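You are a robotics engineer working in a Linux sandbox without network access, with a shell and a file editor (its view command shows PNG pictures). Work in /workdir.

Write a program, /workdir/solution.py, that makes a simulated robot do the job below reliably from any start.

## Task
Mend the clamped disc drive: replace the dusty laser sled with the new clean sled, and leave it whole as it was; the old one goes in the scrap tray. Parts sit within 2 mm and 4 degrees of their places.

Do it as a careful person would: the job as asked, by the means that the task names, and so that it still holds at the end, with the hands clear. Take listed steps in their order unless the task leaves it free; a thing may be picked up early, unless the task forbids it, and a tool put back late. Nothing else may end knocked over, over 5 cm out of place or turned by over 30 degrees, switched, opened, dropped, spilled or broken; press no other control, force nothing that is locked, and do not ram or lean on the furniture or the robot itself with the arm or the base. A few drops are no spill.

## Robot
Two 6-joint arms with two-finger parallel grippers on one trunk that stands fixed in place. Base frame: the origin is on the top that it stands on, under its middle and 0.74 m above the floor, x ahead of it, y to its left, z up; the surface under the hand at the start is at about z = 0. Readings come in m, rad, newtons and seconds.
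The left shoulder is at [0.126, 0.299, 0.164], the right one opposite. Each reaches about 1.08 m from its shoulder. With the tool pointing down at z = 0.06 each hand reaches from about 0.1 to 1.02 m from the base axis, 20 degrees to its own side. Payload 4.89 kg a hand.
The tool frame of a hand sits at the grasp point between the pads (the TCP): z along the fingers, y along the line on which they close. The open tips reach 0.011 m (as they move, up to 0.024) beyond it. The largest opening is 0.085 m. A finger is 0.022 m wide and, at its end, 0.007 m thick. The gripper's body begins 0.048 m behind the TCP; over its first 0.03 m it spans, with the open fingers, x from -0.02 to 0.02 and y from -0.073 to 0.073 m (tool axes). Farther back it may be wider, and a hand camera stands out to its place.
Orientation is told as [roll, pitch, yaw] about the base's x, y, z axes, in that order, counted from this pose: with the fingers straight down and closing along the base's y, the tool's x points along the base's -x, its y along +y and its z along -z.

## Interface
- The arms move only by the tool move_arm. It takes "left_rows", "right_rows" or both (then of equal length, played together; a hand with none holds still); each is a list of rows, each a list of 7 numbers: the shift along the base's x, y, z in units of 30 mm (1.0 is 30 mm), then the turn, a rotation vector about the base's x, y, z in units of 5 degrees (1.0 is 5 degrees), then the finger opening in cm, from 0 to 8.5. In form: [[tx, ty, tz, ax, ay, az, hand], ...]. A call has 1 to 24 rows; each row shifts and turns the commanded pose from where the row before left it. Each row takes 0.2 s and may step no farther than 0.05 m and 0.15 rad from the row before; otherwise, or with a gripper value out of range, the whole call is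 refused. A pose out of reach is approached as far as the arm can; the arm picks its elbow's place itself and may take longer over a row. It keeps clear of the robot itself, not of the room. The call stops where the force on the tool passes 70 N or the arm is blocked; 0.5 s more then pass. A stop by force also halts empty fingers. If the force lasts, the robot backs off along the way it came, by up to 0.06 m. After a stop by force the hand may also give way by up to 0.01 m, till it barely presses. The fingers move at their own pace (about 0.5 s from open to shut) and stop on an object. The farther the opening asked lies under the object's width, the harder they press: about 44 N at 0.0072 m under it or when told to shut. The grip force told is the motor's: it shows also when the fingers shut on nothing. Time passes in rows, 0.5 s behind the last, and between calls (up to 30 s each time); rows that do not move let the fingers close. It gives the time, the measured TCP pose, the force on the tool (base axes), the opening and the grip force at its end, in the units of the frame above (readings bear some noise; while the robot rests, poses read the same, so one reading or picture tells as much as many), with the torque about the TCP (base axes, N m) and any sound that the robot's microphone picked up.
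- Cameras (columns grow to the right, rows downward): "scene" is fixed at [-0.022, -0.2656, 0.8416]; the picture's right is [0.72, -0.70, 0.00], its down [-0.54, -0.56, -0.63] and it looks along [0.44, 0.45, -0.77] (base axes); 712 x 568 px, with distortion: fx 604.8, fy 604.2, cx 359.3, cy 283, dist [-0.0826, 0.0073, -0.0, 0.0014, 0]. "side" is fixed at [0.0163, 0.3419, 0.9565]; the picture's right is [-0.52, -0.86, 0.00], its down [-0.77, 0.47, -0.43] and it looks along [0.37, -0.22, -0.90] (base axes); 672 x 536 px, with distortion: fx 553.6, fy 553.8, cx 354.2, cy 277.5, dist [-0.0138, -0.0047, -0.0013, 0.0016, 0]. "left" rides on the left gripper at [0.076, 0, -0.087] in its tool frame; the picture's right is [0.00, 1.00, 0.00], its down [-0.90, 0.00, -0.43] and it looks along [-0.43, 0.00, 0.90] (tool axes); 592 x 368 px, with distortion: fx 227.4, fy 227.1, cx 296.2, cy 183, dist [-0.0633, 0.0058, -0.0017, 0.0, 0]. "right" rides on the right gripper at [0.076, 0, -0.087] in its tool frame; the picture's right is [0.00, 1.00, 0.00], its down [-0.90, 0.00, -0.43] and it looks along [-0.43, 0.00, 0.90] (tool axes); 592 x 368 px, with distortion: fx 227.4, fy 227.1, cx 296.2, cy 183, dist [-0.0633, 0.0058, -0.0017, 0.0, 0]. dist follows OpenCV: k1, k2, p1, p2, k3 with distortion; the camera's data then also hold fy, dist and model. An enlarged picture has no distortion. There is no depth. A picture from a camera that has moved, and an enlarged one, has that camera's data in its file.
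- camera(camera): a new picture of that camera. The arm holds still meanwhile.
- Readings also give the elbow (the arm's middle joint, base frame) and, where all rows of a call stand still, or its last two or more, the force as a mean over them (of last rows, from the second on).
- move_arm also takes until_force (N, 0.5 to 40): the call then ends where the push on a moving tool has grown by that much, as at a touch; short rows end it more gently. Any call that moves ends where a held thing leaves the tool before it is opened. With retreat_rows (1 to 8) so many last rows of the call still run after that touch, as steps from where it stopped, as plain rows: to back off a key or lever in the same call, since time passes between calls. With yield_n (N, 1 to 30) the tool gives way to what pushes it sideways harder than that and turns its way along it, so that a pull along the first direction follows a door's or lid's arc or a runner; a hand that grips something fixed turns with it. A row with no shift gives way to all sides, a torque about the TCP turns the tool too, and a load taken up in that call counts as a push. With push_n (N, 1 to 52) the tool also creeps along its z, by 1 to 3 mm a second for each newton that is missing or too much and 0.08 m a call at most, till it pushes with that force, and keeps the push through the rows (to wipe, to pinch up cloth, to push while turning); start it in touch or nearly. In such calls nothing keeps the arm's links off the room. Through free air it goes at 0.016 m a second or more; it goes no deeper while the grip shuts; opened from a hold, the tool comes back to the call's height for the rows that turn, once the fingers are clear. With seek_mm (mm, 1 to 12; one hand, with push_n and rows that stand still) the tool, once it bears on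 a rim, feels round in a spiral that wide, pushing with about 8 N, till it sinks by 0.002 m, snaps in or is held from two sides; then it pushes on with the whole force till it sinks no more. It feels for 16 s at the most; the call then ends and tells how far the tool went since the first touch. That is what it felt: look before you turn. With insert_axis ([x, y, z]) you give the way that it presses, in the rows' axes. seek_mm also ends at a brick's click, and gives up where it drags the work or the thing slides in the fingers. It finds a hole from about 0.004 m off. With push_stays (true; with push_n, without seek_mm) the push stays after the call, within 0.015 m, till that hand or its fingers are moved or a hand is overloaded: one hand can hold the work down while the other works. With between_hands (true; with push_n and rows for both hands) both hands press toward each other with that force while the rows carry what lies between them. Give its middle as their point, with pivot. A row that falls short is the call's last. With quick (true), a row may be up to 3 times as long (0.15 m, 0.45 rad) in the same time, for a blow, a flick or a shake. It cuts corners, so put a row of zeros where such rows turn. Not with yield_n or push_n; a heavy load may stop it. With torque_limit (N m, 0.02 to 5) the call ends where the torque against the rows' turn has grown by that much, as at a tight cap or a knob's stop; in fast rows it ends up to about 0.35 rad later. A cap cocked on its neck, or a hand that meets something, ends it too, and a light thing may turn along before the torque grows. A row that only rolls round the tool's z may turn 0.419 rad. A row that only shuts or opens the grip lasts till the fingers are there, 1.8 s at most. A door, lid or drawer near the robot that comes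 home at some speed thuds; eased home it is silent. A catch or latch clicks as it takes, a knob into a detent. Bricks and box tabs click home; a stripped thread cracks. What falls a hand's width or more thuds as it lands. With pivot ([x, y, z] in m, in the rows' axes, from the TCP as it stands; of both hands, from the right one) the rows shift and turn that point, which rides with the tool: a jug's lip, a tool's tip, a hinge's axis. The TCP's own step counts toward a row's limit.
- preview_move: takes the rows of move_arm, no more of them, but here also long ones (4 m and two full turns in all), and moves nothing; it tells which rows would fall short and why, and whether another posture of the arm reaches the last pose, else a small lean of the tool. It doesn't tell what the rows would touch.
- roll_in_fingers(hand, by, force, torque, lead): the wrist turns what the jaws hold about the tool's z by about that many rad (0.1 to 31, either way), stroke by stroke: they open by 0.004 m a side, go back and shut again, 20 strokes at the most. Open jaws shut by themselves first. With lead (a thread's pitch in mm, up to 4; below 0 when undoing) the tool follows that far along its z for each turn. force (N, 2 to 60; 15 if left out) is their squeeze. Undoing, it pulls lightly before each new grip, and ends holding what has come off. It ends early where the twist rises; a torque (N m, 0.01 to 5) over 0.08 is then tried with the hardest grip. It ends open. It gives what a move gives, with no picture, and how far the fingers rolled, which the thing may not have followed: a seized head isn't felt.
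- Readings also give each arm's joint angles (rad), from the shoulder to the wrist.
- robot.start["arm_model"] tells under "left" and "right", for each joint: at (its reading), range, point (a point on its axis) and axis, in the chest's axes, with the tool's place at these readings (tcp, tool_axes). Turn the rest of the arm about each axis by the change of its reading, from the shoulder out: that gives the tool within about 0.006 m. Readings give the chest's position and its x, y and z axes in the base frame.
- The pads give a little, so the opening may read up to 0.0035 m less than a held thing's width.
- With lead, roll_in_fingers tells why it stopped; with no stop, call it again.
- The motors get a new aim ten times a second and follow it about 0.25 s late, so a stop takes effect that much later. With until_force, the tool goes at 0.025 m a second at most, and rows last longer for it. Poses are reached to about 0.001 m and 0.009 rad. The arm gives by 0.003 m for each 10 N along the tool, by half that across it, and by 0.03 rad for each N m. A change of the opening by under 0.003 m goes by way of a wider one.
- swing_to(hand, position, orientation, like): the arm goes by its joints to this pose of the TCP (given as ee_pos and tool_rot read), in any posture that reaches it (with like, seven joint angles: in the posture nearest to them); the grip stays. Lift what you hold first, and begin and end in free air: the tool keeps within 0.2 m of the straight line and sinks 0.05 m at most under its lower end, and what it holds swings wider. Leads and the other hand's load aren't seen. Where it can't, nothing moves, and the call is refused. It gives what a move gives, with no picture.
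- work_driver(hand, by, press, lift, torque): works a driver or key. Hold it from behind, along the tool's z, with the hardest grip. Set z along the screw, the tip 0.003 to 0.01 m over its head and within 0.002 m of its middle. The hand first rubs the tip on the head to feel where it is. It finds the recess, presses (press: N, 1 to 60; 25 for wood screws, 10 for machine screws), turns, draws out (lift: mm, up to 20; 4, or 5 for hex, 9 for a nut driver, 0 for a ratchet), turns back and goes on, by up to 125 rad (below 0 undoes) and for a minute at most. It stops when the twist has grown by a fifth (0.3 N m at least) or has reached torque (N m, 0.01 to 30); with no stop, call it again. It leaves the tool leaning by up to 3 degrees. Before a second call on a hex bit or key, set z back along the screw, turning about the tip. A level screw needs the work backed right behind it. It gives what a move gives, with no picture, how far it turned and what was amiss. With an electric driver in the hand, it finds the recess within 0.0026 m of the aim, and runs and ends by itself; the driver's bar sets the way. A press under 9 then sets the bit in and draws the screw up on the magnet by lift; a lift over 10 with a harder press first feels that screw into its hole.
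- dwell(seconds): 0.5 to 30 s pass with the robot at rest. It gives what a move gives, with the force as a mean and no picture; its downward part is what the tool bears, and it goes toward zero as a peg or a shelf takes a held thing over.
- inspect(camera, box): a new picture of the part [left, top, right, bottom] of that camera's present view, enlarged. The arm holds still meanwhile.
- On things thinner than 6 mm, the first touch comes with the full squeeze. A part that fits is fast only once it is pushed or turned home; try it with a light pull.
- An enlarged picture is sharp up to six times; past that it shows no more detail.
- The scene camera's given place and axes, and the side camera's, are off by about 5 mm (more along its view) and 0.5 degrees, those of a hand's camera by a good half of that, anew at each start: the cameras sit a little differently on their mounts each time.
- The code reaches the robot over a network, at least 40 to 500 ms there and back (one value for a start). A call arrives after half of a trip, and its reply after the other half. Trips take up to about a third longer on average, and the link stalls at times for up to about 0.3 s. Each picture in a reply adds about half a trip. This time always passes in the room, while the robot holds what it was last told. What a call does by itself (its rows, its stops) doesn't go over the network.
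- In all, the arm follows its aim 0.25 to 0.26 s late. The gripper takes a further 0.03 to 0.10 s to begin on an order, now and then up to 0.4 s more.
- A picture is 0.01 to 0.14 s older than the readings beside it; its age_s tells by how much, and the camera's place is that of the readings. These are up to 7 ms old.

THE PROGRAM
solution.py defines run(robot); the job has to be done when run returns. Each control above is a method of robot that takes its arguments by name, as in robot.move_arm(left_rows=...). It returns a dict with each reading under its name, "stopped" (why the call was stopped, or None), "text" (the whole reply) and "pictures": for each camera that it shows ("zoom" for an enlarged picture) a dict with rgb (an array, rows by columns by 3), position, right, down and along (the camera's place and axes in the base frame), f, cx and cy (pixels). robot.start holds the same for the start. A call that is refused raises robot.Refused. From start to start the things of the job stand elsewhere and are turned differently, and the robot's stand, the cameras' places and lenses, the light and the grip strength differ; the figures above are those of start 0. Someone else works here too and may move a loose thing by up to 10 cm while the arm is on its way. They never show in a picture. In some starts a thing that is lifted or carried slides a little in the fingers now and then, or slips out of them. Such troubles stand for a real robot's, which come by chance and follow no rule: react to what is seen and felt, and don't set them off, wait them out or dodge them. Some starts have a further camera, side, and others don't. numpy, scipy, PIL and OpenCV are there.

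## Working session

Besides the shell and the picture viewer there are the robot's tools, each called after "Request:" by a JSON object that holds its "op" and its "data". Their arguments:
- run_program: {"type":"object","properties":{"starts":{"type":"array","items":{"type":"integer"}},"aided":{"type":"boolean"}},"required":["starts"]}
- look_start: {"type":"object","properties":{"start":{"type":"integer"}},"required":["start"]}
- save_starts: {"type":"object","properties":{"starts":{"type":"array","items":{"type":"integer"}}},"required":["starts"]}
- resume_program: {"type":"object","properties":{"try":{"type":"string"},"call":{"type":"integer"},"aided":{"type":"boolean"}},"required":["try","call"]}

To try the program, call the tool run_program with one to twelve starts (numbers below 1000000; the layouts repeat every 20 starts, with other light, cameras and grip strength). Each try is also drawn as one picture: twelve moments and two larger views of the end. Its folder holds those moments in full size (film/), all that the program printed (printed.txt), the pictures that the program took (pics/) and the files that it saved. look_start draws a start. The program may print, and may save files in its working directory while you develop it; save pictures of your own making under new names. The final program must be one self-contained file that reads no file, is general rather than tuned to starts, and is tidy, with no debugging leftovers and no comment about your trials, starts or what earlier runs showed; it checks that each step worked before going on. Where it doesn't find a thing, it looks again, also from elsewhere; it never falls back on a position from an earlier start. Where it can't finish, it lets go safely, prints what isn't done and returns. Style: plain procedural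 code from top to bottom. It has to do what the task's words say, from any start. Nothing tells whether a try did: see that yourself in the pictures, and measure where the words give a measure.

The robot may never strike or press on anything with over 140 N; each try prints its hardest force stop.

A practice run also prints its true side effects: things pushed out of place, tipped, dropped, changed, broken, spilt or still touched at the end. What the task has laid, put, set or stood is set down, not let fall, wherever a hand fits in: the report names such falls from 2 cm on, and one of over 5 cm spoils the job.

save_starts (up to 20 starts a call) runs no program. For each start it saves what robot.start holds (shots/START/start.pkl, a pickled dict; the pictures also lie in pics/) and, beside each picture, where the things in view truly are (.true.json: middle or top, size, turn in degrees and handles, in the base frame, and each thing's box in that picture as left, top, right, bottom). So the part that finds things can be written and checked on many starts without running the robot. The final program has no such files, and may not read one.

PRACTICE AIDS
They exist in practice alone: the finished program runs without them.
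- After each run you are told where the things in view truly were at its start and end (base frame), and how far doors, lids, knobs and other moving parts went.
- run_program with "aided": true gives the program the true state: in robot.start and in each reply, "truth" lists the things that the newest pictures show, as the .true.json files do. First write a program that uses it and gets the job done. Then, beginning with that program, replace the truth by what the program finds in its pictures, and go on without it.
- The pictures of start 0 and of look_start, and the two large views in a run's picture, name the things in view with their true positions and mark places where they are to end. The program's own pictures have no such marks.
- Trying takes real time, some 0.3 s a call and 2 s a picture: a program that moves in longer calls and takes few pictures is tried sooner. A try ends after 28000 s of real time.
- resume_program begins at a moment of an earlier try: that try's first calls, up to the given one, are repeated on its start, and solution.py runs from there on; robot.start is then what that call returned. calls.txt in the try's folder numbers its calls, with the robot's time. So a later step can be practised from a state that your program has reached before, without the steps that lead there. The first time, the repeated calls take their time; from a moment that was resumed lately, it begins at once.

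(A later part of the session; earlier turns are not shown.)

```bash
cd /workdir; ls; ls runs | tail -20; wc -l src/*.py; cat dev/lg.sh; dev/lg.sh 024_start9 | tail -120
```

```text
dev
pics
runs
shots
solution.py
src
start0
018_start8
019_start0
020_start1
021_start1
021_start6
022_start1
022_start6
022_start8
023_start11
023_start14
023_start16
023_start3
023_start6
023_start8
024_start12
024_start14
024_start18
024_start4
024_start7
024_start9
   27 src/a_head.py
   47 src/b_geom.py
  153 src/c_model.py
  262 src/d_see.py
   97 src/e_arm.py
  151 src/f_find.py
  205 src/g_hold.py
  125 src/h_job.py
 1067 total
#!/bin/bash
# short log: dev/lg.sh run_folder
grep -v "^      settle" /workdir/runs/$1/log.txt | sed -e 's/(free [^)]*)//' -e 's/ | 0.00 0.00 / | /' -e 's/stopped in row [0-9]* (left hand): //' -e 's/ tilt 0 z/ z/' | cut -c1-170
  set down True miss -0.09 0.14 0.32 | 0.02 0.03 0.20
  measure lid p47 418.23 -131.09 17.24 | 0.26  q 0.98 1.00 J0.99 J0.99   TRUE [0.419, -0.131] yaw 0.0 z [0.013, 0.036]
  measure deck plate p49 334.58 222.00 31.61 | -0.22  q 1.00 1.00 J1.00 J0.99   TRUE [0.335, 0.222] yaw 0.0 z [0.025, 0.033]
PLAN deck plate t 236.2 #189 pv 2 hand  0.00 0.00 -0.22 ->  0.00 0.00 0.01 64 to 464.72 384.67 18.20 | 0.01
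    #206 [0.3345, 0.2228, 0.0432] F [-0.9, 0.6, 0.0] gap 0.0644 [] TOUCH
  picked p50 gap 0.0517 lacking 0.0 q 1.00
    #214 [0.464, 0.382, 0.0741] F [-0.5, 0.5, 0.6] gap 0.0433 [] TEST DROP
deck plate: it slipped out of the fingers
  measure deck plate p51 FAILED  q 0.26   TRUE [0.403, 0.302] yaw -11.0 tilt 45 z [0.0, 0.043]
  sight deck plate p52 None q 
  sight deck plate p55 None q 0.51 0.33
  sight deck plate p56 None q 
  fallen deck plate p61 402.80 304.90 22.94 | -45.78 -0.11 -11.43 T45   TRUE [0.403, 0.302] yaw -11.0 tilt 45 z [0.0, 0.043] 
      q J0.52 J0.93 J0.93 J0.44 J0.63 J0.53 J0.57 J0.37 J0.48 J0.47 J0.48 J0.36 J0.51 J0.35 J0.43 J0.42 J0.63 J0.51 J0.49
PLAN deck plate t 316.5 #242 pv 5 hand  -0.11 12.78 78.54 ->  0.00 -33.00 90.01 84 to 464.72 384.67 18.20 | 0.01
    #256 [0.4025, 0.297, 0.0391] F [0.9, 0.7, 1.1] gap 0.0851 [] TOUCH
deck plate: the fingers met something on the way down
  fallen deck plate p67 402.77 304.76 23.17 | -45.77 -0.19 -11.46 T45   TRUE [0.403, 0.302] yaw -11.0 tilt 45 z [0.0, 0.043] 
      q 0.95 J0.58 J0.93 J0.38 J0.62 J0.93 J0.50 J0.56 J0.39 J0.51 J0.42 J0.36 J0.44 J0.36 J0.44 J0.41 J0.37 J0.62 J0.56 J0.56
PLAN deck plate t 369.6 #275 pv 5 hand  -0.19 12.77 78.50 ->  0.00 -33.00 90.01 84 to 464.72 384.67 18.20 | 0.01
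    #285 [0.4019, 0.2969, 0.0394] F [-0.1, 1.1, 0.5] gap 0.0851 [] TOUCH
deck plate: the fingers met something on the way down
  fallen deck plate p73 402.65 304.79 22.83 | -45.77 -0.30 -11.52 T45   TRUE [0.403, 0.302] yaw -11.0 tilt 45 z [0.0, 0.043] 
      q 0.95 J0.56 J0.94 J0.41 J0.62 J0.94 J0.40 J0.39 J0.36 J0.54 J0.39 J0.46 J0.47 J0.59 J0.31 J0.42 J0.49 J0.62 J0.58 J0.56
PLAN deck plate t 416.7 #304 pv 5 hand  -0.31 12.76 78.41 ->  0.00 -33.00 90.01 84 to 464.72 384.67 18.20 | 0.01
    #314 [0.4005, 0.2982, 0.0388] F [0.4, -0.6, 1.4] gap 0.0851 [] TOUCH
deck plate: the fingers met something on the way down
  fallen deck plate p79 402.73 304.82 22.90 | -45.70 -0.25 -11.47 T45   TRUE [0.403, 0.302] yaw -11.0 tilt 45 z [0.0, 0.043] 
      q 0.95 J0.57 J0.92 J0.40 J0.62 J0.54 J0.92 J0.39 J0.44 J0.36 J0.46 J0.51 J0.53 J0.53 J0.35 J0.41 J0.46 J0.62 J0.57 J0.55
PLAN deck plate t 470.6 #333 pv 5 hand  -0.26 12.70 78.48 ->  0.00 -33.00 90.01 84 to 464.72 384.67 18.20 | 0.01
    #342 [0.4014, 0.299, 0.0388] F [0.5, 0.8, 1.1] gap 0.0851 [] TOUCH
deck plate: the fingers met something on the way down
  fallen deck plate p85 402.75 304.91 22.91 | -45.76 -0.27 -11.50 T45   TRUE [0.403, 0.302] yaw -11.0 tilt 45 z [0.0, 0.043] 
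      q 0.96 J0.51 J0.94 J0.43 J0.94 J0.63 J0.37 J0.49 J0.51 J0.56 J0.36 J0.41 J0.62 J0.44 J0.51 J0.44 J0.48 J0.63 J0.52 J0.53
PLAN deck plate t 515.9 #361 pv 5 hand  -0.27 12.76 78.44 ->  0.00 -33.00 90.01 84 to 464.72 384.67 18.20 | 0.01
    #367 [0.4002, 0.297, 0.0392] F [1.1, -0.6, 0.3] gap 0.0851 [] TOUCH
deck plate: the fingers met something on the way down
  fallen deck plate p91 402.74 304.92 22.75 | -45.69 -0.26 -11.51 T45   TRUE [0.403, 0.302] yaw -11.0 tilt 45 z [0.0, 0.043] 
      q 0.96 J0.95 J0.53 J0.40 J0.62 J0.95 J0.53 J0.36 J0.44 J0.45 J0.67 J0.41 J0.43 J0.44 J0.49 J0.35 J0.50 J0.62 J0.56 J0.56
PLAN deck plate t 561.9 #386 pv 5 hand  -0.26 12.69 78.43 ->  0.00 -33.00 90.01 84 to 464.72 384.67 18.20 | 0.01
    #394 [0.4013, 0.2979, 0.0393] F [0.1, 0.1, -0.1] gap 0.0851 [] TOUCH
deck plate: the fingers met something on the way down
  fallen deck plate p97 402.79 304.90 23.01 | -45.69 -0.29 -11.55 T45   TRUE [0.403, 0.302] yaw -11.0 tilt 45 z [0.0, 0.043] 
      q 0.96 J0.55 J0.93 J0.45 J0.62 J0.93 J0.42 J0.44 J0.56 J0.39 J0.44 J0.36 J0.44 J0.37 J0.37 J0.43 J0.38 J0.62 J0.57 J0.57
PLAN deck plate t 611.6 #413 pv 5 hand  -0.30 12.69 78.38 ->  0.00 -33.00 90.01 84 to 464.72 384.67 18.20 | 0.01
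    #421 [0.4015, 0.2977, 0.039] F [-0.1, 1.2, 0.4] gap 0.0851 [] TOUCH
deck plate: the fingers met something on the way down
  fallen deck plate p103 402.79 304.74 22.87 | -45.74 -0.18 -11.48 T45   TRUE [0.403, 0.302] yaw -11.0 tilt 45 z [0.0, 0.043] 
      q 0.95 J0.92 J0.57 J0.48 J0.92 J0.62 J0.46 J0.54 J0.33 J0.35 J0.42 J0.39 J0.52 J0.51 J0.44 J0.46 J0.43 J0.62 J0.55 J0.53
PLAN deck plate t 660.1 #440 pv 5 hand  -0.18 12.74 78.48 ->  0.00 -33.00 90.01 84 to 464.72 384.67 18.20 | 0.01
    #449 [0.4022, 0.2981, 0.0387] F [0.7, 0.4, 1.0] gap 0.0851 [] TOUCH
deck plate: the fingers met something on the way down
  fallen deck plate p109 402.62 304.85 22.90 | -45.77 -0.23 -11.53 T45   TRUE [0.403, 0.302] yaw -11.0 tilt 45 z [0.0, 0.043] 
      q 0.95 J0.58 J0.92 J0.92 J0.44 J0.63 J0.43 J0.36 J0.45 J0.39 J0.60 J0.39 J0.47 J0.32 J0.43 J0.43 J0.53 J0.63 J0.55 J0.54
PLAN deck plate t 711.1 #468 pv 5 hand  -0.24 12.76 78.42 ->  0.00 -33.00 90.01 84 to 464.72 384.67 18.20 | 0.01
    #474 [0.4011, 0.2973, 0.0392] F [0.0, -0.3, -0.9] gap 0.0851 [] TOUCH
deck plate: the fingers met something on the way down
  fallen deck plate p115 402.70 304.82 22.96 | -45.72 -0.22 -11.49 T45   TRUE [0.403, 0.302] yaw -11.0 tilt 45 z [0.0, 0.043] 
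      q 0.95 J0.57 J0.95 J0.40 J0.95 J0.63 J0.63 J0.40 J0.58 J0.36 J0.46 J0.51 J0.41 J0.48 J0.38 J0.47 J0.53 J0.63 J0.54 J0.53
PLAN deck plate t 757.0 #493 pv 5 hand  -0.23 12.72 78.46 ->  0.00 -33.00 90.01 84 to 464.72 384.67 18.20 | 0.01
    #506 [0.4015, 0.2975, 0.0392] F [0.3, 0.2, 1.8] gap 0.0851 [] TOUCH
deck plate: the fingers met something on the way down
  fallen deck plate p121 402.64 304.94 22.99 | -45.69 -0.31 -11.52 T45   TRUE [0.403, 0.302] yaw -11.0 tilt 45 z [0.0, 0.043] 
      q 0.95 J0.55 J0.94 J0.41 J0.63 J0.94 J0.57 J0.47 J0.64 J0.56 J0.36 J0.40 J0.41 J0.37 J0.51 J0.40 J0.45 J0.63 J0.56 J0.56
PLAN deck plate t 808.5 #525 pv 5 hand  -0.31 12.69 78.41 ->  0.00 -33.00 90.01 84 to 464.72 384.67 18.20 | 0.01
    #539 [0.3999, 0.298, 0.0392] F [-0.3, -0.4, 0.1] gap 0.0851 [] TOUCH
deck plate: the fingers met something on the way down
  fallen deck plate p127 402.73 304.80 22.87 | -45.74 -0.28 -11.54 T45   TRUE [0.403, 0.302] yaw -11.0 tilt 45 z [0.0, 0.043] 
      q 0.92 J0.92 J0.56 J0.51 J0.63 J0.92 J0.58 J0.42 J0.57 J0.35 J0.65 J0.40 J0.40 J0.37 J0.47 J0.47 J0.45 J0.63 J0.57 J0.57
PLAN deck plate t 863.0 #557 pv 4 hand  0.28 -0.74 -101.54 ->  0.00 45.00 90.01 84 to 464.72 384.67 18.20 | -179.99
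    #575 [0.4004, 0.2962, 0.039] F [-0.4, -0.6, -0.4] gap 0.0853 [] TOUCH
deck plate: the fingers met something on the way down
  fallen deck plate p133 402.74 304.68 22.81 | -45.72 -0.37 -11.46 T45   TRUE [0.403, 0.302] yaw -11.0 tilt 45 z [0.0, 0.043] 
      q 1.00 J0.55 J0.91 J0.42 J0.63 J0.91 J0.62 J0.40 J0.40 J0.47 J0.41 J0.58 J0.35 J0.34 J0.40 J0.43 J0.39 J0.63 J0.54 J0.54
PLAN deck plate t 921.5 #594 pv 5 hand  -0.38 12.72 78.46 ->  0.00 -33.00 90.01 84 to 464.72 384.67 18.20 | 0.01
    #601 [0.4012, 0.2976, 0.0392] F [1.1, 0.8, 1.4] gap 0.0853 [] TOUCH
deck plate: the fingers met something on the way down
  fallen deck plate p139 402.67 304.95 22.84 | -45.70 -0.29 -11.53 T45   TRUE [0.403, 0.302] yaw -11.0 tilt 45 z [0.0, 0.043] 
      q 0.95 J0.56 J0.94 J0.94 J0.44 J0.63 J0.33 J0.50 J0.44 J0.52 J0.45 J0.43 J0.36 J0.41 J0.40 J0.39 J0.53 J0.63 J0.54 J0.54
PLAN deck plate t 967.5 #620 pv 5 hand  -0.29 -11.30 78.53 ->  -0.00 33.00 90.01 84 to 464.72 388.67 36.20 | -90.00 0.00 0.01
    #630 [0.4001, 0.2945, 0.0412] F [-0.5, 0.0, 0.6] gap 0.0853 [] TOUCH
deck plate: the fingers met something on the way down
  fallen deck plate p145 402.65 304.84 22.98 | -45.70 -0.13 -11.46 T45   TRUE [0.403, 0.302] yaw -11.0 tilt 45 z [0.0, 0.043] 
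      q 1.00 J0.59 J0.92 J0.45 J0.63 J0.92 J0.54 J0.51 J0.58 J0.59 J0.45 J0.45 J0.41 J0.49 J0.36 J0.53 J0.45 J0.63 J0.56 J0.56
PLAN deck plate t 1018.3 #649 pv 5 hand  -0.14 12.70 78.51 ->  0.00 -33.00 90.01 84 to 464.72 384.67 18.20 | 0.01
    #663 [0.4014, 0.2976, 0.039] F [0.4, 1.4, 0.3] gap 0.0853 [] TOUCH
deck plate: the fingers met something on the way down
  fallen deck plate p151 402.84 304.86 22.85 | -45.69 -0.29 -11.53 T45   TRUE [0.403, 0.302] yaw -11.0 tilt 45 z [0.0, 0.043] 
      q 0.95 J0.50 J0.93 J0.49 J0.63 J0.93 J0.54 J0.36 J0.36 J0.47 J0.41 J0.40 J0.36 J0.43 J0.34 J0.53 J0.43 J0.63 J0.55 J0.55
PLAN deck plate t 1074.7 #682 pv 5 hand  -0.30 -11.31 78.53 ->  -0.00 33.00 90.01 84 to 464.72 388.67 36.20 | -90.00 0.00 0.01
    #688 [0.3995, 0.2951, 0.0409] F [-0.4, -0.5, -0.3] gap 0.0853 [] TOUCH
deck plate: the fingers met something on the way down
  fallen deck plate p157 402.84 304.91 22.77 | -45.75 -0.22 -11.49 T45   TRUE [0.403, 0.302] yaw -11.0 tilt 45 z [0.0, 0.043] 
      q 1.00 J0.58 J0.93 J0.93 J0.39 J0.62 J0.64 J0.42 J0.36 J0.51 J0.55 J0.43 J0.39 J0.49 J0.36 J0.50 J0.38 J0.62 J0.60 J0.60
PLAN deck plate t 1119.9 #707 pv 5 hand  -0.23 12.75 78.46 ->  0.00 -33.00 90.01 84 to 464.72 384.67 18.20 | 0.01
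    #713 [0.4, 0.2981, 0.039] F [0.0, 0.1, 1.0] gap 0.0853 [] TOUCH
deck plate: the fingers met something on the way down
  fallen deck plate p163 402.70 304.88 23.12 | -45.75 -0.27 -11.53 T45   TRUE [0.403, 0.302] yaw -11.0 tilt 45 z [0.0, 0.043] 
      q 0.94 J0.56 J0.96 J0.50 J0.96 J0.63 J0.57 J0.65 J0.44 J0.34 J0.45 J0.39 J0.36 J0.45 J0.57 J0.50 J0.40 J0.63 J0.55 J0.54
PLAN deck plate t 1167.2 #732 pv 5 hand  -0.27 -11.25 78.52 ->  -0.00 33.00 90.01 84 to 464.72 388.67 36.20 | -90.00 0.00 0.01
    #739 [0.3999, 0.2928, 0.041] F [-0.2, -0.2, 0.9] gap 0.0853 [] TOUCH
deck plate: the fingers met something on the way down
  fallen deck plate p169 402.62 304.88 22.92 | -45.70 -0.21 -11.46 T45   TRUE [0.403, 0.302] yaw -11.0 tilt 45 z [0.0, 0.043] 
      q 1.00 J0.91 J0.57 J0.42 J0.91 J0.62 J0.67 J0.59 J0.40 J0.40 J0.44 J0.38 J0.34 J0.48 J0.53 J0.43 J0.44 J0.62 J0.55 J0.52
PLAN deck plate t 1215.4 #757 pv 4 hand  0.21 -0.70 -101.47 ->  0.00 45.00 90.01 84 to 464.72 384.67 18.20 | -179.99
    #774 [0.3998, 0.2954, 0.039] F [-0.6, -1.9, 3.8] gap 0.0856 [] 
    #775 [0.4002, 0.2955, 0.0391] F [-1.1, -2.0, 4.3] gap 0.0853 [] 
    #776 [0.4007, 0.2959, 0.0393] F [-1.5, -1.2, 4.0] gap 0.0853 [] 
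    #777 [0.4008, 0.2959, 0.0393] F [0.6, 0.6, -0.4] gap 0.0853 [] TOUCH
deck plate: the fingers met something on the way down
  fallen deck plate p175 402.86 304.82 23.11 | -45.79 -0.14 -11.50 T45   TRUE [0.403, 0.302] yaw -11.0 tilt 45 z [0.0, 0.043] 
      q 1.00 J0.54 J0.94 J0.94 J0.43 J0.63 J0.57 J0.39 J0.53 J0.43 J0.39 J0.34 J0.35 J0.50 J0.53 J0.41 J0.44 J0.63 J0.56 J0.53
PLAN deck plate t 1273.7 #796 pv 5 hand  -0.14 0.79 78.50 ->  -0.00 45.00 90.01 84 to 464.72 388.67 36.20 | -90.00 0.00 0.01
    #810 [0.401, 0.2961, 0.0386] F [0.3, -1.0, 0.5] gap 0.0853 [] TOUCH
  picked p176 gap 0.0761 lacking -3.0 q 0.90
  in hand p176 LOST q    TRUE [0.465, 0.385] yaw -3.0 tilt 89 z [0.076, 0.128]
  in hand p176 LOST q    TRUE [0.464, 0.386] yaw -18.0 tilt 89 z [0.023, 0.076]
    #833 [0.4639, 0.3957, 0.057] F [-0.1, 0.3, 1.2] gap 0.0761 [] TOUCH
  set down True miss -0.37 -0.88 -0.42 | -0.09 0.19 0.36
Stopped: the deck plate doesn't get to its place. Not done: take out the deck plate; scrap the dusty sled; fit the clean sled; put back the deck plate; shut the lid.
```

```bash
cd /workdir; cat src/a_head.py src/b_geom.py src/c_model.py src/d_see.py
```

```text
"""Mend the clamped disc drive: lid off, deck plate out, swap the laser sled, plate in, lid on.

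The left hand does the work. Its camera finds each thing by fitting the thing's edges to
enlarged pictures. The shut lid tells where the drive is, and so where each part has its seat.
"""
from itertools import product

import cv2
import numpy as np
from numpy.linalg import inv, norm
from scipy.optimize import least_squares
from scipy.spatial.transform import Rotation

MM = 0.001
state = {}  # the robot, its last readings and what is known about the things


class Mishap(Exception):
    """A step went wrong, and can be tried again."""


class Unfinished(Exception):
    """The job can't be done."""


class Hidden(Unfinished):
    """A thing can't be seen, or the lid is in the way of it."""


# ---------------------------------------------------------------- poses (4 x 4 matrices)
# The hand's pose has its origin at the TCP and its z pointing away from the fingertips.

def frame(x=0.0, y=0.0, z=0.0, yaw=0.0, pitch=0.0, roll=0.0):
    """A pose; the angles are in degrees."""
    pose = np.eye(4)
    pose[:3, :3] = Rotation.from_euler("xyz", (roll, pitch, yaw), degrees=True).as_matrix()
    pose[:3, 3] = x, y, z
    return pose


def nudge(step):
    """The pose made of a shift and a rotation vector."""
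    pose = frame(*step[:3])
    pose[:3, :3] = Rotation.from_rotvec(step[3:]).as_matrix()
    return pose


def raised(pose, height):
    return frame(z=height) @ pose


def levelled(pose):
    return frame(*pose[:3, 3], yaw_of(pose))


def carry(pose, points):
    return np.asarray(points) @ pose[:3, :3].T + pose[:3, 3]


def yaw_of(pose):
    return np.degrees(np.arctan2(pose[1, 0], pose[0, 0]))


def tilt_of(pose):
    return np.degrees(np.arccos(np.clip(pose[2, 2], -1, 1)))


def turn_of(pose):
    return np.degrees(np.arccos(np.clip((np.trace(pose) - 2) / 2, -1, 1)))


def near(one, other, distance, angle):
    """Whether two poses lie within a distance (m) and an angle (degrees) of each other."""
    return norm(one[:3, 3] - other[:3, 3]) < distance and turn_of(inv(one) @ other) < angle


# ---------------------------------------------------------------- the things
# Sizes are in mm, in the thing's own frame: the origin lies in the middle of its top face,
# and x points to the back of the drive.
# A mark is a point on the edge of a face: place (3), outward normal (3), face normal (3), tint (3)
# and kind (2).
# The tint is the colour by which the inside exceeds the outside, given the stronger the fainter
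# it shows; ANY takes any contrast.
# The kind tells whether the edge only shows where its wall faces away, and how vague it is.
# A solid is a box that the fingers must keep off: x from and to, y from and to, and its top.

ANY, DARK, RED, BLUE = (0, 0, 0), (-0.58, -0.58, -0.58), (0.8, -0.4, -0.4), (-0.8, -0.2, 0.6)
AMBER, YELLOW, COPPER, GREY = (0.7, 0.0, -0.7), (0.4, 0.4, -0.8), (2.4, -1.5, -0.9), (-2.4, 1.5, 0.9)
PRINTED, RIM, CORNER, ROUGH = (0, 0.06 * MM), (1, 0.22 * MM), (0, 0.22 * MM), (0, 0.4 * MM)
STEEP = (-85, -70, -57, -45, -33, -22, 22, 33, 45, 57, 70, 85)  # leans of the grips for a fallen part


def box(x0, x1, y0, y1):
    return [(x0, y0), (x1, y0), (x1, y1), (x0, y1)]


def outline(corners, tint, kind, spacing, z=0.0, rounding=0.0):
    """Marks along a closed line of straight edges that has the inside on its left."""
    marks = []
    for start, end in zip(np.float64(corners), np.roll(corners, -1, 0)):
        length = norm(end - start)
        way, margin = (end - start) / length, rounding + min(1.0 + spacing / 2, length / 4)
        for step in np.linspace(margin, length - margin, max(2, round((length - 2 * rounding) / spacing))):
            marks.append([*(start + step * way) * MM, z * MM, way[1], -way[0], 0, 0, 0, 1, *tint, *kind])
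    return marks


def circle(x, y, radius, tint, count, z=0.0):
    angles = np.arange(count) * 2 * np.pi / count
    return [[(x + radius * c) * MM, (y + radius * s) * MM, z * MM, c, s, 0, 0, 0, 1, *tint, *PRINTED]
            for c, s in zip(np.cos(angles), np.sin(angles))]


def moved(pose, marks):
    return np.c_[carry(pose, marks[:, :3]), marks[:, 3:6] @ pose[:3, :3].T, marks[:, 6:9] @ pose[:3, :3].T, marks[:, 9:]]


def block(length, width, depth, spacing):
    """Marks round all six faces of a block that hangs from the middle of the top face."""
    faces = []
    for turn in [frame(pitch=pitch) for pitch in (0, 90, 180, 270)] + [frame(roll=90), frame(roll=-90)]:
        x, y, z = np.abs(np.array([length, width, depth]) @ turn[:3, :3]) / 2
        faces.append(moved(raised(turn, -depth / 2 * MM), np.array(outline(box(-x, x, -y, y), ANY, CORNER, spacing, z))))
    return np.concatenate(faces)


def tip_depth(gap):
    """How far the fingertips reach beyond the TCP at an opening."""
    return np.interp(gap / MM, [0, 10, 20, 30, 40, 50, 60, 70, 85],
                     [24.0, 24.2, 24.1, 23.5, 22.4, 20.9, 18.9, 16.0, 10.8]) * MM


def grips(yaws, width, bite, slacks, shifts=(0,), leans=(0, -6, 6, -13, 13), x=0.0):
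    """Ways to hold a thing, with the fingertips `bite` below its top and opened by a slack before."""
    ways = []
    for yaw, slack, shift, lean in product(yaws, slacks, shifts, leans):
        tips = frame(x * MM, 0, (11 * np.sin(np.radians(abs(lean))) - bite) * MM, yaw) @ frame(shift * MM, pitch=lean)
        ways.append(dict(pose=tips @ frame(z=tip_depth(width * MM)), width=width * MM, opening=(width + slack) * MM,
                         cost=0.03 * abs(shift) + 0.04 * (slacks[0] - slack) + 0.03 * abs(lean)))
    return ways


def both_faces(ways, thickness):
    """Grips from above, and the same ones for a part that lies face down."""
    return ways + [dict(way, pose=frame(z=-thickness * MM, pitch=180) @ way["pose"]) for way in ways]


def attitudes(breadth, thickness, yaw):
    """Ways for a part to lie, each with a cost: face up, on a long edge, and face down."""
    ways = [(abs(turn) / 200, frame(yaw=turn)) for turn in (0, -90, 90, 180)]
    for turn, roll in product((0, 180), (-90, 90, 180)):
        middle = frame(z=((thickness if roll == 180 else breadth) / 2 - thickness) * MM, yaw=turn, roll=roll)
        ways.append((abs(roll) / 9, middle @ frame(z=thickness / 2 * MM, yaw=yaw)))
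    return ways


LID = dict(
    marks=np.array(outline(box(-64.9, 64.9, -65.6, 65.6), ANY, RIM, 4)
                   + outline(box(-59.55, -1.5, -39, 39), ANY, PRINTED, 4, z=0.45)
                   + outline(box(-44.35, -31.75, -35.8, 35.8), YELLOW, PRINTED, 2, z=0.45)),
    heights=(35, 17, 5), thickness=5, solids=[(-65, 65, -66, 66, 0), (2, 5, -14, 14, 19)],
    grips=grips((-90, 90), width=3, bite=-3.3, slacks=(19,), x=3.5),
    attitudes=[(abs(turn) / 200, frame(yaw=turn)) for turn in (0, -90, 90)])
PLATE = dict(
    marks=np.array(outline(box(-37.9, 37.9, -25.9, 25.9), COPPER, RIM, 2, rounding=4)
                   + outline(box(-29.9, 2, -7.1, 7.1)[::-1], ANY, RIM, 2)
                   + circle(20, 0, 12.35, GREY, 40, z=0.2)
                   + outline(box(-25.8, -11.9, -13.7, -12.3), DARK, PRINTED, 3)
                   + outline(box(-25.8, -11.9, -19.7, -18.3), DARK, PRINTED, 3)),
    heights=(34, 14), thickness=8, solids=[(-38, 38, -26, 26, 0)],
    attitudes=attitudes(breadth=52, thickness=8, yaw=0),
    grips=both_faces(grips((0, 180), width=52, bite=5.3, slacks=(12, 7), shifts=(0, -8, 8, -16, 16))
                     + grips((0, 180), width=52, bite=13, slacks=(12,), shifts=(0, -12, 12), leans=STEEP)
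                     + grips((-90, 90), width=76, bite=13, slacks=(8,), shifts=(0, -8, 8), leans=STEEP), 8))
SLED = dict(
    marks=np.array(outline([(12, -13.8), (12, 13.8), (9, 13.8), (9, 20.9), (-9, 20.9), (-9, 13.8), (-12, 13.8),
                            (-12, -13.8), (-9, -13.8), (-9, -20.9), (9, -20.9), (9, -13.8)], ANY, RIM, 1.2)
                   + outline(box(-12, -5.9, -12, 12), AMBER, PRINTED, 1.2, z=0.35)
                   + circle(4.1, 0, 5.45, DARK, 28, z=0.35) + circle(4.1, 0, 2.95, ANY, 16, z=0.55)),
    heights=(20,), thickness=5, solids=[(-12, 12, -21, 21, 0)],
    attitudes=attitudes(breadth=24, thickness=5, yaw=90),
    grips=both_faces(grips((0, 180), width=42, bite=4, slacks=(12, 7), shifts=(0, -3, 3, -6, 6))
                     + grips((-90, 90), width=24, bite=3.8, slacks=(11, 6), shifts=(0, -3, 3, -6, 6))
                     + grips((0, 180), width=42, bite=11, slacks=(12,), shifts=(0, -4, 4), leans=STEEP)
                     + grips((-90, 90), width=24, bite=11, slacks=(11,), shifts=(0, -5, 5), leans=STEEP), 5))

# The edges by which a part is known however it lies: the plate is a sheet with two skirts, the sled a body with ears.
SHEET = np.array(outline(box(-37.9, 37.9, -25.9, 25.9), ANY, CORNER, 2.5, rounding=2)
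                 + outline(box(-29.9, 2, -7.1, 7.1)[::-1], ANY, RIM, 2) + circle(20, 0, 8, ANY, 20))
SKIRT, BODY, EARS = moved(frame(y=25 * MM), block(70, 2, 8.2, 2.5)), block(24, 28, 5.4, 1.5), block(18, 42, 2.2, 1.5)
SKIRT = SKIRT[(SKIRT[:, 2] < -MM) & (SKIRT[:, 7] - SKIRT[:, 8] > 0.5)]
PLATE["edges"] = np.r_[SHEET, moved(frame(z=-1.2 * MM, roll=180), SHEET[np.abs(SHEET[:, 1]) < 25 * MM]),
                       SKIRT, moved(frame(yaw=180), SKIRT), PLATE["marks"][PLATE["marks"][:, 9] < 0]]
SLED["edges"] = np.r_[BODY[(np.abs(BODY[:, 0]) > 9 * MM) | (BODY[:, 2] < -MM)], EARS[np.abs(EARS[:, 1]) > 14 * MM],
                      SLED["marks"][SLED["marks"][:, 2] > 0]]
TRAY = dict(
    marks=np.array(outline(box(-64.8, 64.8, -49.6, 49.6), RED, ROUGH, 5, z=-0.8, rounding=14)), heights=(25,),
    solids=[(-65, 65, -50, 50, -21), (-65, -60, -50, 50, 0), (60, 65, -50, 50, 0),
            (-65, 65, -50, -45, 0), (-65, 65, 45, 50, 0)])
BLOCK_MAT = dict(
    marks=np.array(outline(box(-116, 116, -79.5, 79.5), BLUE, ROUGH, 10, z=-0.8)
                   + outline(box(-11.3, 84.6, -48, 48), ANY, ROUGH, 6, z=13.7)
                   + outline(box(-91.7, -75.9, 31.2, 48.9), ANY, ROUGH, 3, z=8.7)),
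    heights=(3,), solids=[(-116, 116, -80, 80, 0), (-11.3, 84.6, -48, 48, 14), (-92, -75.5, 31, 49, 10)])
BAR_MAT = dict(
    marks=np.array(outline(box(-45.2, 45.2, -78.8, 78.8), BLUE, ROUGH, 8, z=-0.8)
                   + outline(box(-27.2, -19.8, -66, -6.5), ANY, ROUGH, 5, z=7)
                   + outline(box(20.8, 28.2, -66, -6.5), ANY, ROUGH, 5, z=7)),
    heights=(3,), solids=[(-45, 45, -79, 79, 0), (-28, -19, -66, -6, 8), (20, 29, -66, -6, 8), (-15, 4, 36, 55, 10)])
DRIVE = dict(  # in the frame of the shut lid: floor, walls, clamps, base, the sled's stops and the spindle
    solids=[(-65, 65, -66, 66, -10), (-69, -61, -66, 66, 1), (22, 65, -66, 66, 0), (-65, 65, -66, -45, 0),
            (-65, 65, 45, 66, 0), (-30, 30, -85, -66, -8), (-30, 30, 66, 85, -8),
            (-60, 60, -92, 92, -29), (-52, -21, -15, 15, -6), (-13, 12, -13, 13, -5)])
THINGS = {"lid": LID, "deck plate": PLATE, "dusty sled": SLED, "clean sled": SLED, "scrap tray": TRAY,
          "block mat": BLOCK_MAT, "bar mat": BAR_MAT, "drive": DRIVE}

# Where a part's top face comes to lie: in the drive, laid aside on a mat, and in the tray.
SEATS = {"lid": frame(), "deck plate": frame(-20.5 * MM, 0, -3.1 * MM),
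         "dusty sled": frame(-36.5 * MM, 0, -5.2 * MM), "clean sled": frame(-36.5 * MM, 0, -5.2 * MM)}
STAND = "block mat", frame(-83.8 * MM, 40 * MM, 15.3 * MM)
RESTS = {"lid": ("block mat", frame(36.7 * MM, 0, 14.9 * MM)), "dusty sled": STAND, "clean sled": STAND,
         "deck plate": ("bar mat", frame(0.5 * MM, -36.2 * MM, 16.2 * MM))}
IN_TRAY = frame(z=-15.2 * MM)


def radius_of(marks):
    return norm(marks[:, :2], axis=1).max()


# ---------------------------------------------------------------- pictures and edge fitting

FREE = np.array([0.05, 0.05, 0.03, 0.2, 0.2, 0.5])  # how far a fit may stray: shift (m), turn (rad)
LEVEL = FREE * (1, 1, 1, 0, 0, 1)
FLAT = FREE * (1, 1, 0, 0, 0, 1)
MOUNT_PLAY = np.array([0.004, 0.004, 0.004, 0.008, 0.008, 0.008])


def lens_of(picture):
    """A picture's camera: its stated pose and its lens."""
    camera = frame(*picture["position"])
    axes = np.stack([picture["right"], picture["down"], picture["along"]], 1)
    camera[:3, :3] = Rotation.from_matrix(axes).as_matrix()
    return dict(camera=camera, f=picture["f"], fy=picture.get("fy", picture["f"]), cx=picture["cx"],
                cy=picture["cy"], dist=picture.get("dist", np.zeros(5)), size=np.array(picture["rgb"].shape[1::-1]))


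def project(view, points, mount=None):
    """The pixels of points of the base frame, and their depths."""
    camera = view["camera"] @ (state["mount"] if mount is None else mount)
    local = (points - camera[:3, 3]) @ camera[:3, :3]
    depth = np.maximum(local[..., 2], MM)
    x, y = np.clip(local[..., 0] / depth, -2, 2), np.clip(local[..., 1] / depth, -2, 2)
    k1, k2, p1, p2, k3 = view["dist"]
    r2 = x * x + y * y
    bend = 1 + r2 * (k1 + r2 * (k2 + r2 * k3))
    u = x * bend + 2 * p1 * x * y + p2 * (r2 + 2 * x * x)
    v = y * bend + p1 * (r2 + 2 * y * y) + 2 * p2 * x * y
    return np.stack([view["f"] * u + view["cx"], view["fy"] * v + view["cy"]], -1), depth


def eye(view):
    return (view["camera"] @ state["mount"])[:3, 3]


def sample(image, pixels):
    pixels = np.float32(pixels)
    return cv2.remap(image, pixels[..., 0], pixels[..., 1], cv2.INTER_LINEAR)


def make_view(picture):
    """A picture of the hand's camera, with a mask of the pixels that the gripper leaves free."""
    view = dict(lens_of(picture), rgb=np.float32(picture["rgb"]), free=np.ones(picture["rgb"].shape[:2], np.uint8))
    view["hand"] = view["camera"] @ inv(state["bracket"])
    half, tip = state["gap"] / 2, -tip_depth(state["gap"])
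    pad = (-0.012, 0.012), [(half - 0.001, tip - 0.001), (half + 0.009, tip - 0.001),
                            (half - 0.001, tip + 0.045), (half + 0.017, tip + 0.035)]
    links = (-0.02, 0.02), [(half + 0.001, tip + 0.034), (half + 0.036, tip + 0.034), (0.078, 0.055), (0.004, 0.06)]
    palm = (-0.024, 0.02), [(0, 0.047), (0.05, 0.047), (0, 0.07), (0.05, 0.07)]
    for ends, profile in (pad, links, palm):
        for side in (1, -1):
            corners = carry(view["hand"], [(x, side * y, z) for x in ends for y, z in profile])
            cv2.fillConvexPoly(view["free"], cv2.convexHull(np.int32(np.round(project(view, corners)[0]))), 0)
    return view


def photograph(marks, pose, margin):
    """An enlarged view of where a thing is expected."""
    present = dict(state["lens"], camera=state["hand"] @ state["bracket"])
    pixels, depth = project(present, carry(pose, marks[:, :3]))
    border = margin * present["f"] / depth.mean()
    low = np.clip(pixels.min(0) - border, 0, present["size"] - 60)
    high = np.clip(pixels.max(0) + border, low + 60, present["size"])
    reply = state["robot"].inspect(camera="left", box=[int(edge) for edge in (*low, *high)])
    return make_view(reply["pictures"]["zoom"])


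def best_few(found, count, distance=0.0, angle=0.0):
    """Of scores with their poses, the best few that don't lie near each other."""
    few = []
    for score, pose in sorted(found, key=lambda entry: -entry[0])[:50 * count]:
        if len(few) < count and not any(near(pose, other, distance, angle) for _, other in few):
            few.append((score, pose))
    return few


def search(view, marks, guess, span, turn):
    """The best few poses, with scores, in the plane of a guess and within `span` (m) and `turn` (degrees) of it."""
    marks = marks[np.abs(marks[:, 2]) < MM]
    marks = marks[::1 + len(marks) // 90]
    radius, distance = radius_of(marks), norm(eye(view) - guess[:3, 3])
    cell = max(radius / 35, 0.67 * distance / view["f"])
    rim, size = int(radius / cell) + 2, 2 * int(span / cell) + 1
    steps = (np.arange(size + 2 * rim) - size // 2 - rim) * cell
    x, y = np.meshgrid(steps, steps, indexing="ij")
    pixels, depth = project(view, carry(guess, np.stack([x, y, 0 * x], -1)))
    head_on = sample(cv2.GaussianBlur(view["rgb"], (0, 0), 0.4 * cell * view["f"] / distance), pixels)
    hidden = cv2.erode(sample(view["free"], pixels) * (depth > 0.03), np.ones((5, 5))) == 0
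    by_x, by_y = cv2.Sobel(head_on, -1, 0, 1) / 4, cv2.Sobel(head_on, -1, 1, 0) / 4
    weights = np.where(marks[:, 9:12].any(1), 1.0, 0.5)
    answers, found = {}, []
    for yaw in np.linspace(-turn, turn, 2 * int(np.radians(turn) * radius / cell / 2) + 3):
        cells = np.int32(np.round(carry(frame(yaw=yaw), marks[:, :3])[:, :2] / cell)) + rim
        ways = np.round((np.degrees(np.arctan2(marks[:, 4], marks[:, 3])) + yaw) / 22.5) % 16
        score = np.zeros((size, size), np.float32)
        for (i, j), way, tint, weight in zip(cells, ways, map(tuple, marks[:, 9:12]), weights):
            if (way, tint) not in answers:
                answer = np.where(hidden, 0.25, edge_strength(by_x, by_y, way * np.pi / 8, tint))
                answers[way, tint] = np.float32(answer * weight / weights.sum())
            score += answers[way, tint][i:i + size, j:j + size]
        for _ in range(3):
            _, best, _, (j, i) = cv2.minMaxLoc(score)
            found.append((best, guess @ frame(steps[i + rim], steps[j + rim], 0, yaw)))
            cv2.circle(score, (j, i), rim // 2, 0, -1)
    return best_few(found, 3, radius / 2, 35)


def edge_strength(by_x, by_y, angle, tint):
    """From 0 to 1: how clearly each cell lies on an edge with this outward normal and tint."""
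    c, s = np.float32([np.cos(angle), np.sin(angle)])
    across, along = -c * by_x - s * by_y, s * by_x - c * by_y
    if any(tint):
        contrast = across @ np.float32(tint) - np.abs(along @ np.float32(tint))
    else:
        contrast = (norm(across, axis=2) - norm(along, axis=2)) / 3 ** 0.5
    strength = np.tanh(np.maximum(contrast, 0) / 12)
    return 0.7 * cv2.dilate(strength, np.ones((3, 3))) + 0.3 * strength


def edge_volumes(view, grid, cell):
    """For each of eight ways in a view: how near, from 0 to 3, the points of a grid show to an edge."""
    shrink = 2 * norm(eye(view) - grid.mean((0, 1, 2))) / (cell * view["f"])
    small = cv2.resize(view["rgb"], None, None, shrink, shrink, cv2.INTER_AREA)
    edges = cv2.Canny(cv2.GaussianBlur(np.uint8(small), (0, 0), 0.6), 12, 24, L2gradient=True) > 0
    by_x, by_y = cv2.Sobel(small, -1, 1, 0), cv2.Sobel(small, -1, 0, 1)
    doubled = np.arctan2(2 * np.sum(by_x * by_y, 2), np.sum(by_x ** 2 - by_y ** 2, 2))
    pixels = project(view, grid)[0].reshape(-1, grid.shape[2], 2)
    volumes = []
    for way in range(8):
        away = cv2.distanceTransform(np.uint8(~edges | (np.cos(doubled - way * np.pi / 4) < 0.77)), cv2.DIST_L2, 3)
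        nearness = sample(np.clip(4.2 - away, 0, 3), (pixels + 0.5) * shrink - 0.5)
        volumes.append(np.uint8(np.where(sample(view["free"], pixels), nearness, 1)).ravel())
    return volumes


def search_space(views, marks, middle, span):
    """The best few poses, in any attitude and within `span` (m) of a point, that explain edges in all the views."""
    radius, marks = radius_of(marks), marks[::1 + len(marks) // 110]
    cells, rim = radius / 16 * np.array([1, 1, 2]), np.array([18, 18, 10])
    size, levels = 2 * int(span / cells[0]) + 1, int(0.045 / cells[2]) + 1
    side, corner = size + 2 * rim[0], np.r_[middle[:2] - span, state["table"]]
    k, i, j = np.mgrid[:levels + 2 * rim[2] + 1, :side, :side]
    grid = corner + (np.stack([i, j, k], -1) - rim) * cells
    sights = [(edge_volumes(view, grid, cells[0]), (eye(view) - middle) / norm(eye(view) - middle),
               project(view, middle + MM * np.eye(3))[0] - project(view, middle)[0]) for view in views]
    found, length = [], levels * side * side
    for step, yaw in product(range(150), np.arange(0, 360, 7.5)):
        attitude = frame(yaw=yaw, pitch=np.degrees(np.arccos(1 - (step + 0.5) / 75))) @ frame(yaw=137.5 * step)
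        places, normals, faces = np.split(moved(attitude, marks)[:, :9], 3, axis=1)
        starts, tangents = (np.int64(np.round(places / cells)) + rim) @ (side, 1, side * side), np.cross(faces, normals)
        total, count = np.zeros(length, np.uint16), 0
        for volumes, toward, to_pixels in sights:
            shown = (faces @ toward > 0.2) & (np.abs(tangents @ toward) < 0.9)
            right, down = (tangents[shown] @ to_pixels).T
            score = np.zeros(length, np.uint8)
            for start, way in zip(starts[shown], np.int64(np.round(np.arctan2(-right, down) * 8 / np.pi)) % 8):
                score += volumes[way][start:start + length]
            total, count = total + score, count + shown.sum()
        total = total.reshape(levels, side, side)[:, :size, :size]
        k, i, j = np.unravel_index(total.argmax(), total.shape)
        found.append(((total[k, i, j] - 0.75 * count) / count ** 0.5, frame(*corner + cells * (i, j, k)) @ attitude))
    return best_few(found, 16, radius / 3, 22)


def match_edges(view, marks, pose, reach):
    """The marks in sight, each with the pixel, within `reach` (m), where its edge shows."""
    places, normals, faces = np.split(moved(pose, marks)[:, :9], 3, axis=1)
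    pixels, depth = project(view, places)
    scale = view["f"] / depth
    along = project(view, places + MM * np.cross(faces, normals))[0] - pixels
    shown = (norm(along, axis=1) > 0.4 * MM * scale) & (depth > 0.03)
    along /= norm(along, axis=1, keepdims=True) + 1e-9
    across = along[:, ::-1] * (-1, 1)
    toward = (eye(view) - places) / norm(eye(view) - places, axis=1, keepdims=True)
    shown &= (np.sum(toward * normals, 1) * marks[:, 12] < 0.02) & (np.sum(toward * faces, 1) > 0.15)
    for side in (-3, 3):
        shown &= sample(view["free"], (pixels + side * across)[None])[0] > 0
    if shown.sum() < 12:
        return None
    marks, pixels, along, across, scale = (a[shown] for a in (marks, pixels, along, across, scale))

    count = int(2 * max(1.5, max(reach, 3 * marks[:, 13].max()) * np.median(scale))) + 1
    offsets = np.arange(-count - 5, count + 6) / 2
    width = np.clip(0.5 * MM * np.median(scale), 0.7, 3.0)
    grid = pixels[:, None] + offsets[None, :, None] * across[:, None]
    colours = np.mean([sample(view["rgb"], grid + k * width * along[:, None]) for k in (-1, -0.5, 0, 0.5, 1)], 0)
    weights = np.array([1, 3, 6, 8, 6, 0, -6, -8, -6, -3, -1]) / 24
    step = sum(weight * colours[:, k:k + 2 * count + 1] for k, weight in enumerate(weights))
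    tinted = np.einsum("nkc,nc->nk", step, marks[:, 9:12]) / (norm(marks[:, 9:12], axis=1, keepdims=True) + 1e-9)
    contrast = np.where(marks[:, 9:12].any(1)[:, None], tinted, norm(step, axis=2) / 3 ** 0.5)

    inner, offsets, rows = contrast[:, 1:-1], offsets[6:-6], np.arange(len(marks))
    peaks = (inner >= contrast[:, :-2]) & (inner > contrast[:, 2:])
    best = np.argmax(inner * peaks * (1 - 0.5 * (2 * offsets / count) ** 2), 1)
    before, top, after = (contrast[rows, best + k] for k in range(3))
    found = peaks[rows, best] & (top > 4)
    offset = found * (offsets[best] + 0.25 * (before - after) / np.minimum(before - 2 * top + after, -1e-6))
    return dict(marks=marks, edges=pixels + offset[:, None] * across, across=across, found=found,
                noise=np.hypot(0.15 + 2 / np.maximum(top, 1), marks[:, 13] * scale),
                hit=found & (np.abs(offset) < 0.4 + 2.5 * marks[:, 13] * scale))


def hits_of(views, marks, pose):
    """The share of the marks in sight that lie on an edge, and how many are in sight."""
    matches = [match_edges(view, marks, pose, 0.6 * MM) for view in views]
    hits = [hit for seen in matches if seen for hit in seen["hit"]]
    return sum(hits) / max(len(hits), 1), len(hits)


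def fit(views, marks, poses, play, reaches=(2.0, 1.0, 0.6), calibrate=False):
    """Fit a thing's pose, and on request the camera's mount, to the edges in the views.

    It starts from one pose for each view, and returns the pose and the share of the marks
    in sight that lie on an edge.
    """
    pose = first = poses[0]
    play = np.r_[play, MOUNT_PLAY] if calibrate else play
    strayed = np.zeros(len(play))
    for reach in reaches:
        matches = [(view, match_edges(view, marks, start, reach * MM)) for view, start in zip(views, poses)]
        matches = [(view, seen) for view, seen in matches if seen and seen["found"].sum() >= 8]
        if not matches:
            return pose, 0.0

        def misses(values):
            step = values * play
            trial, mount = first @ nudge(step[:6]), nudge(step[6:]) if calibrate else None
            parts = [values]
            for view, seen in matches:
                pixels = project(view, carry(trial, seen["marks"][:, :3]), mount)[0]
                parts.append((np.sum((pixels - seen["edges"]) * seen["across"], 1) / seen["noise"])[seen["found"]])
            return np.concatenate(parts)

        loss = "soft_l1" if reach == reaches[0] else "cauchy"
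        strayed = least_squares(misses, strayed, loss=loss, f_scale=reach / 0.6, max_nfev=30).x
        pose = first @ nudge((strayed * play)[:6])
        poses = [pose] * len(views)
        if calibrate:
            state["mount"] = nudge((strayed * play)[6:])
    return pose, hits_of(views, marks, pose)[0]


def has_clean_lens(view, pose):
    """Whether a sled's lens is blue, judged against the black ring round it."""
    lens, ring = (np.median(sample(view["rgb"], project(view, carry(pose, np.array(
        circle(4, 0, radius, ANY, 24))[:, :3]))[0][None])[0], 0) + 10 for radius in (1.9, 4.2))
    return lens[2] / lens[0] > ring[2] / ring[0]


def spot(view, name, guess, span, turn):
    """A thing's pose as one view shows it near a guess, or None."""
    marks = THINGS[name]["marks"]
    found = search(view, marks, guess, span, turn)
    size = radius_of(marks) / MM
    fits = [fit([view], marks, [pose], FREE, (1 + size / 20, 2.0, 1.0, 0.6))
            for score, pose in found if score > max(0.5, found[0][0] - 0.15)]
    for pose, quality in sorted(fits, key=lambda entry: -entry[1]):
        if quality > 0.66 and ("sled" not in name or has_clean_lens(view, pose) == (name == "clean sled")):
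            return pose
    return None
```

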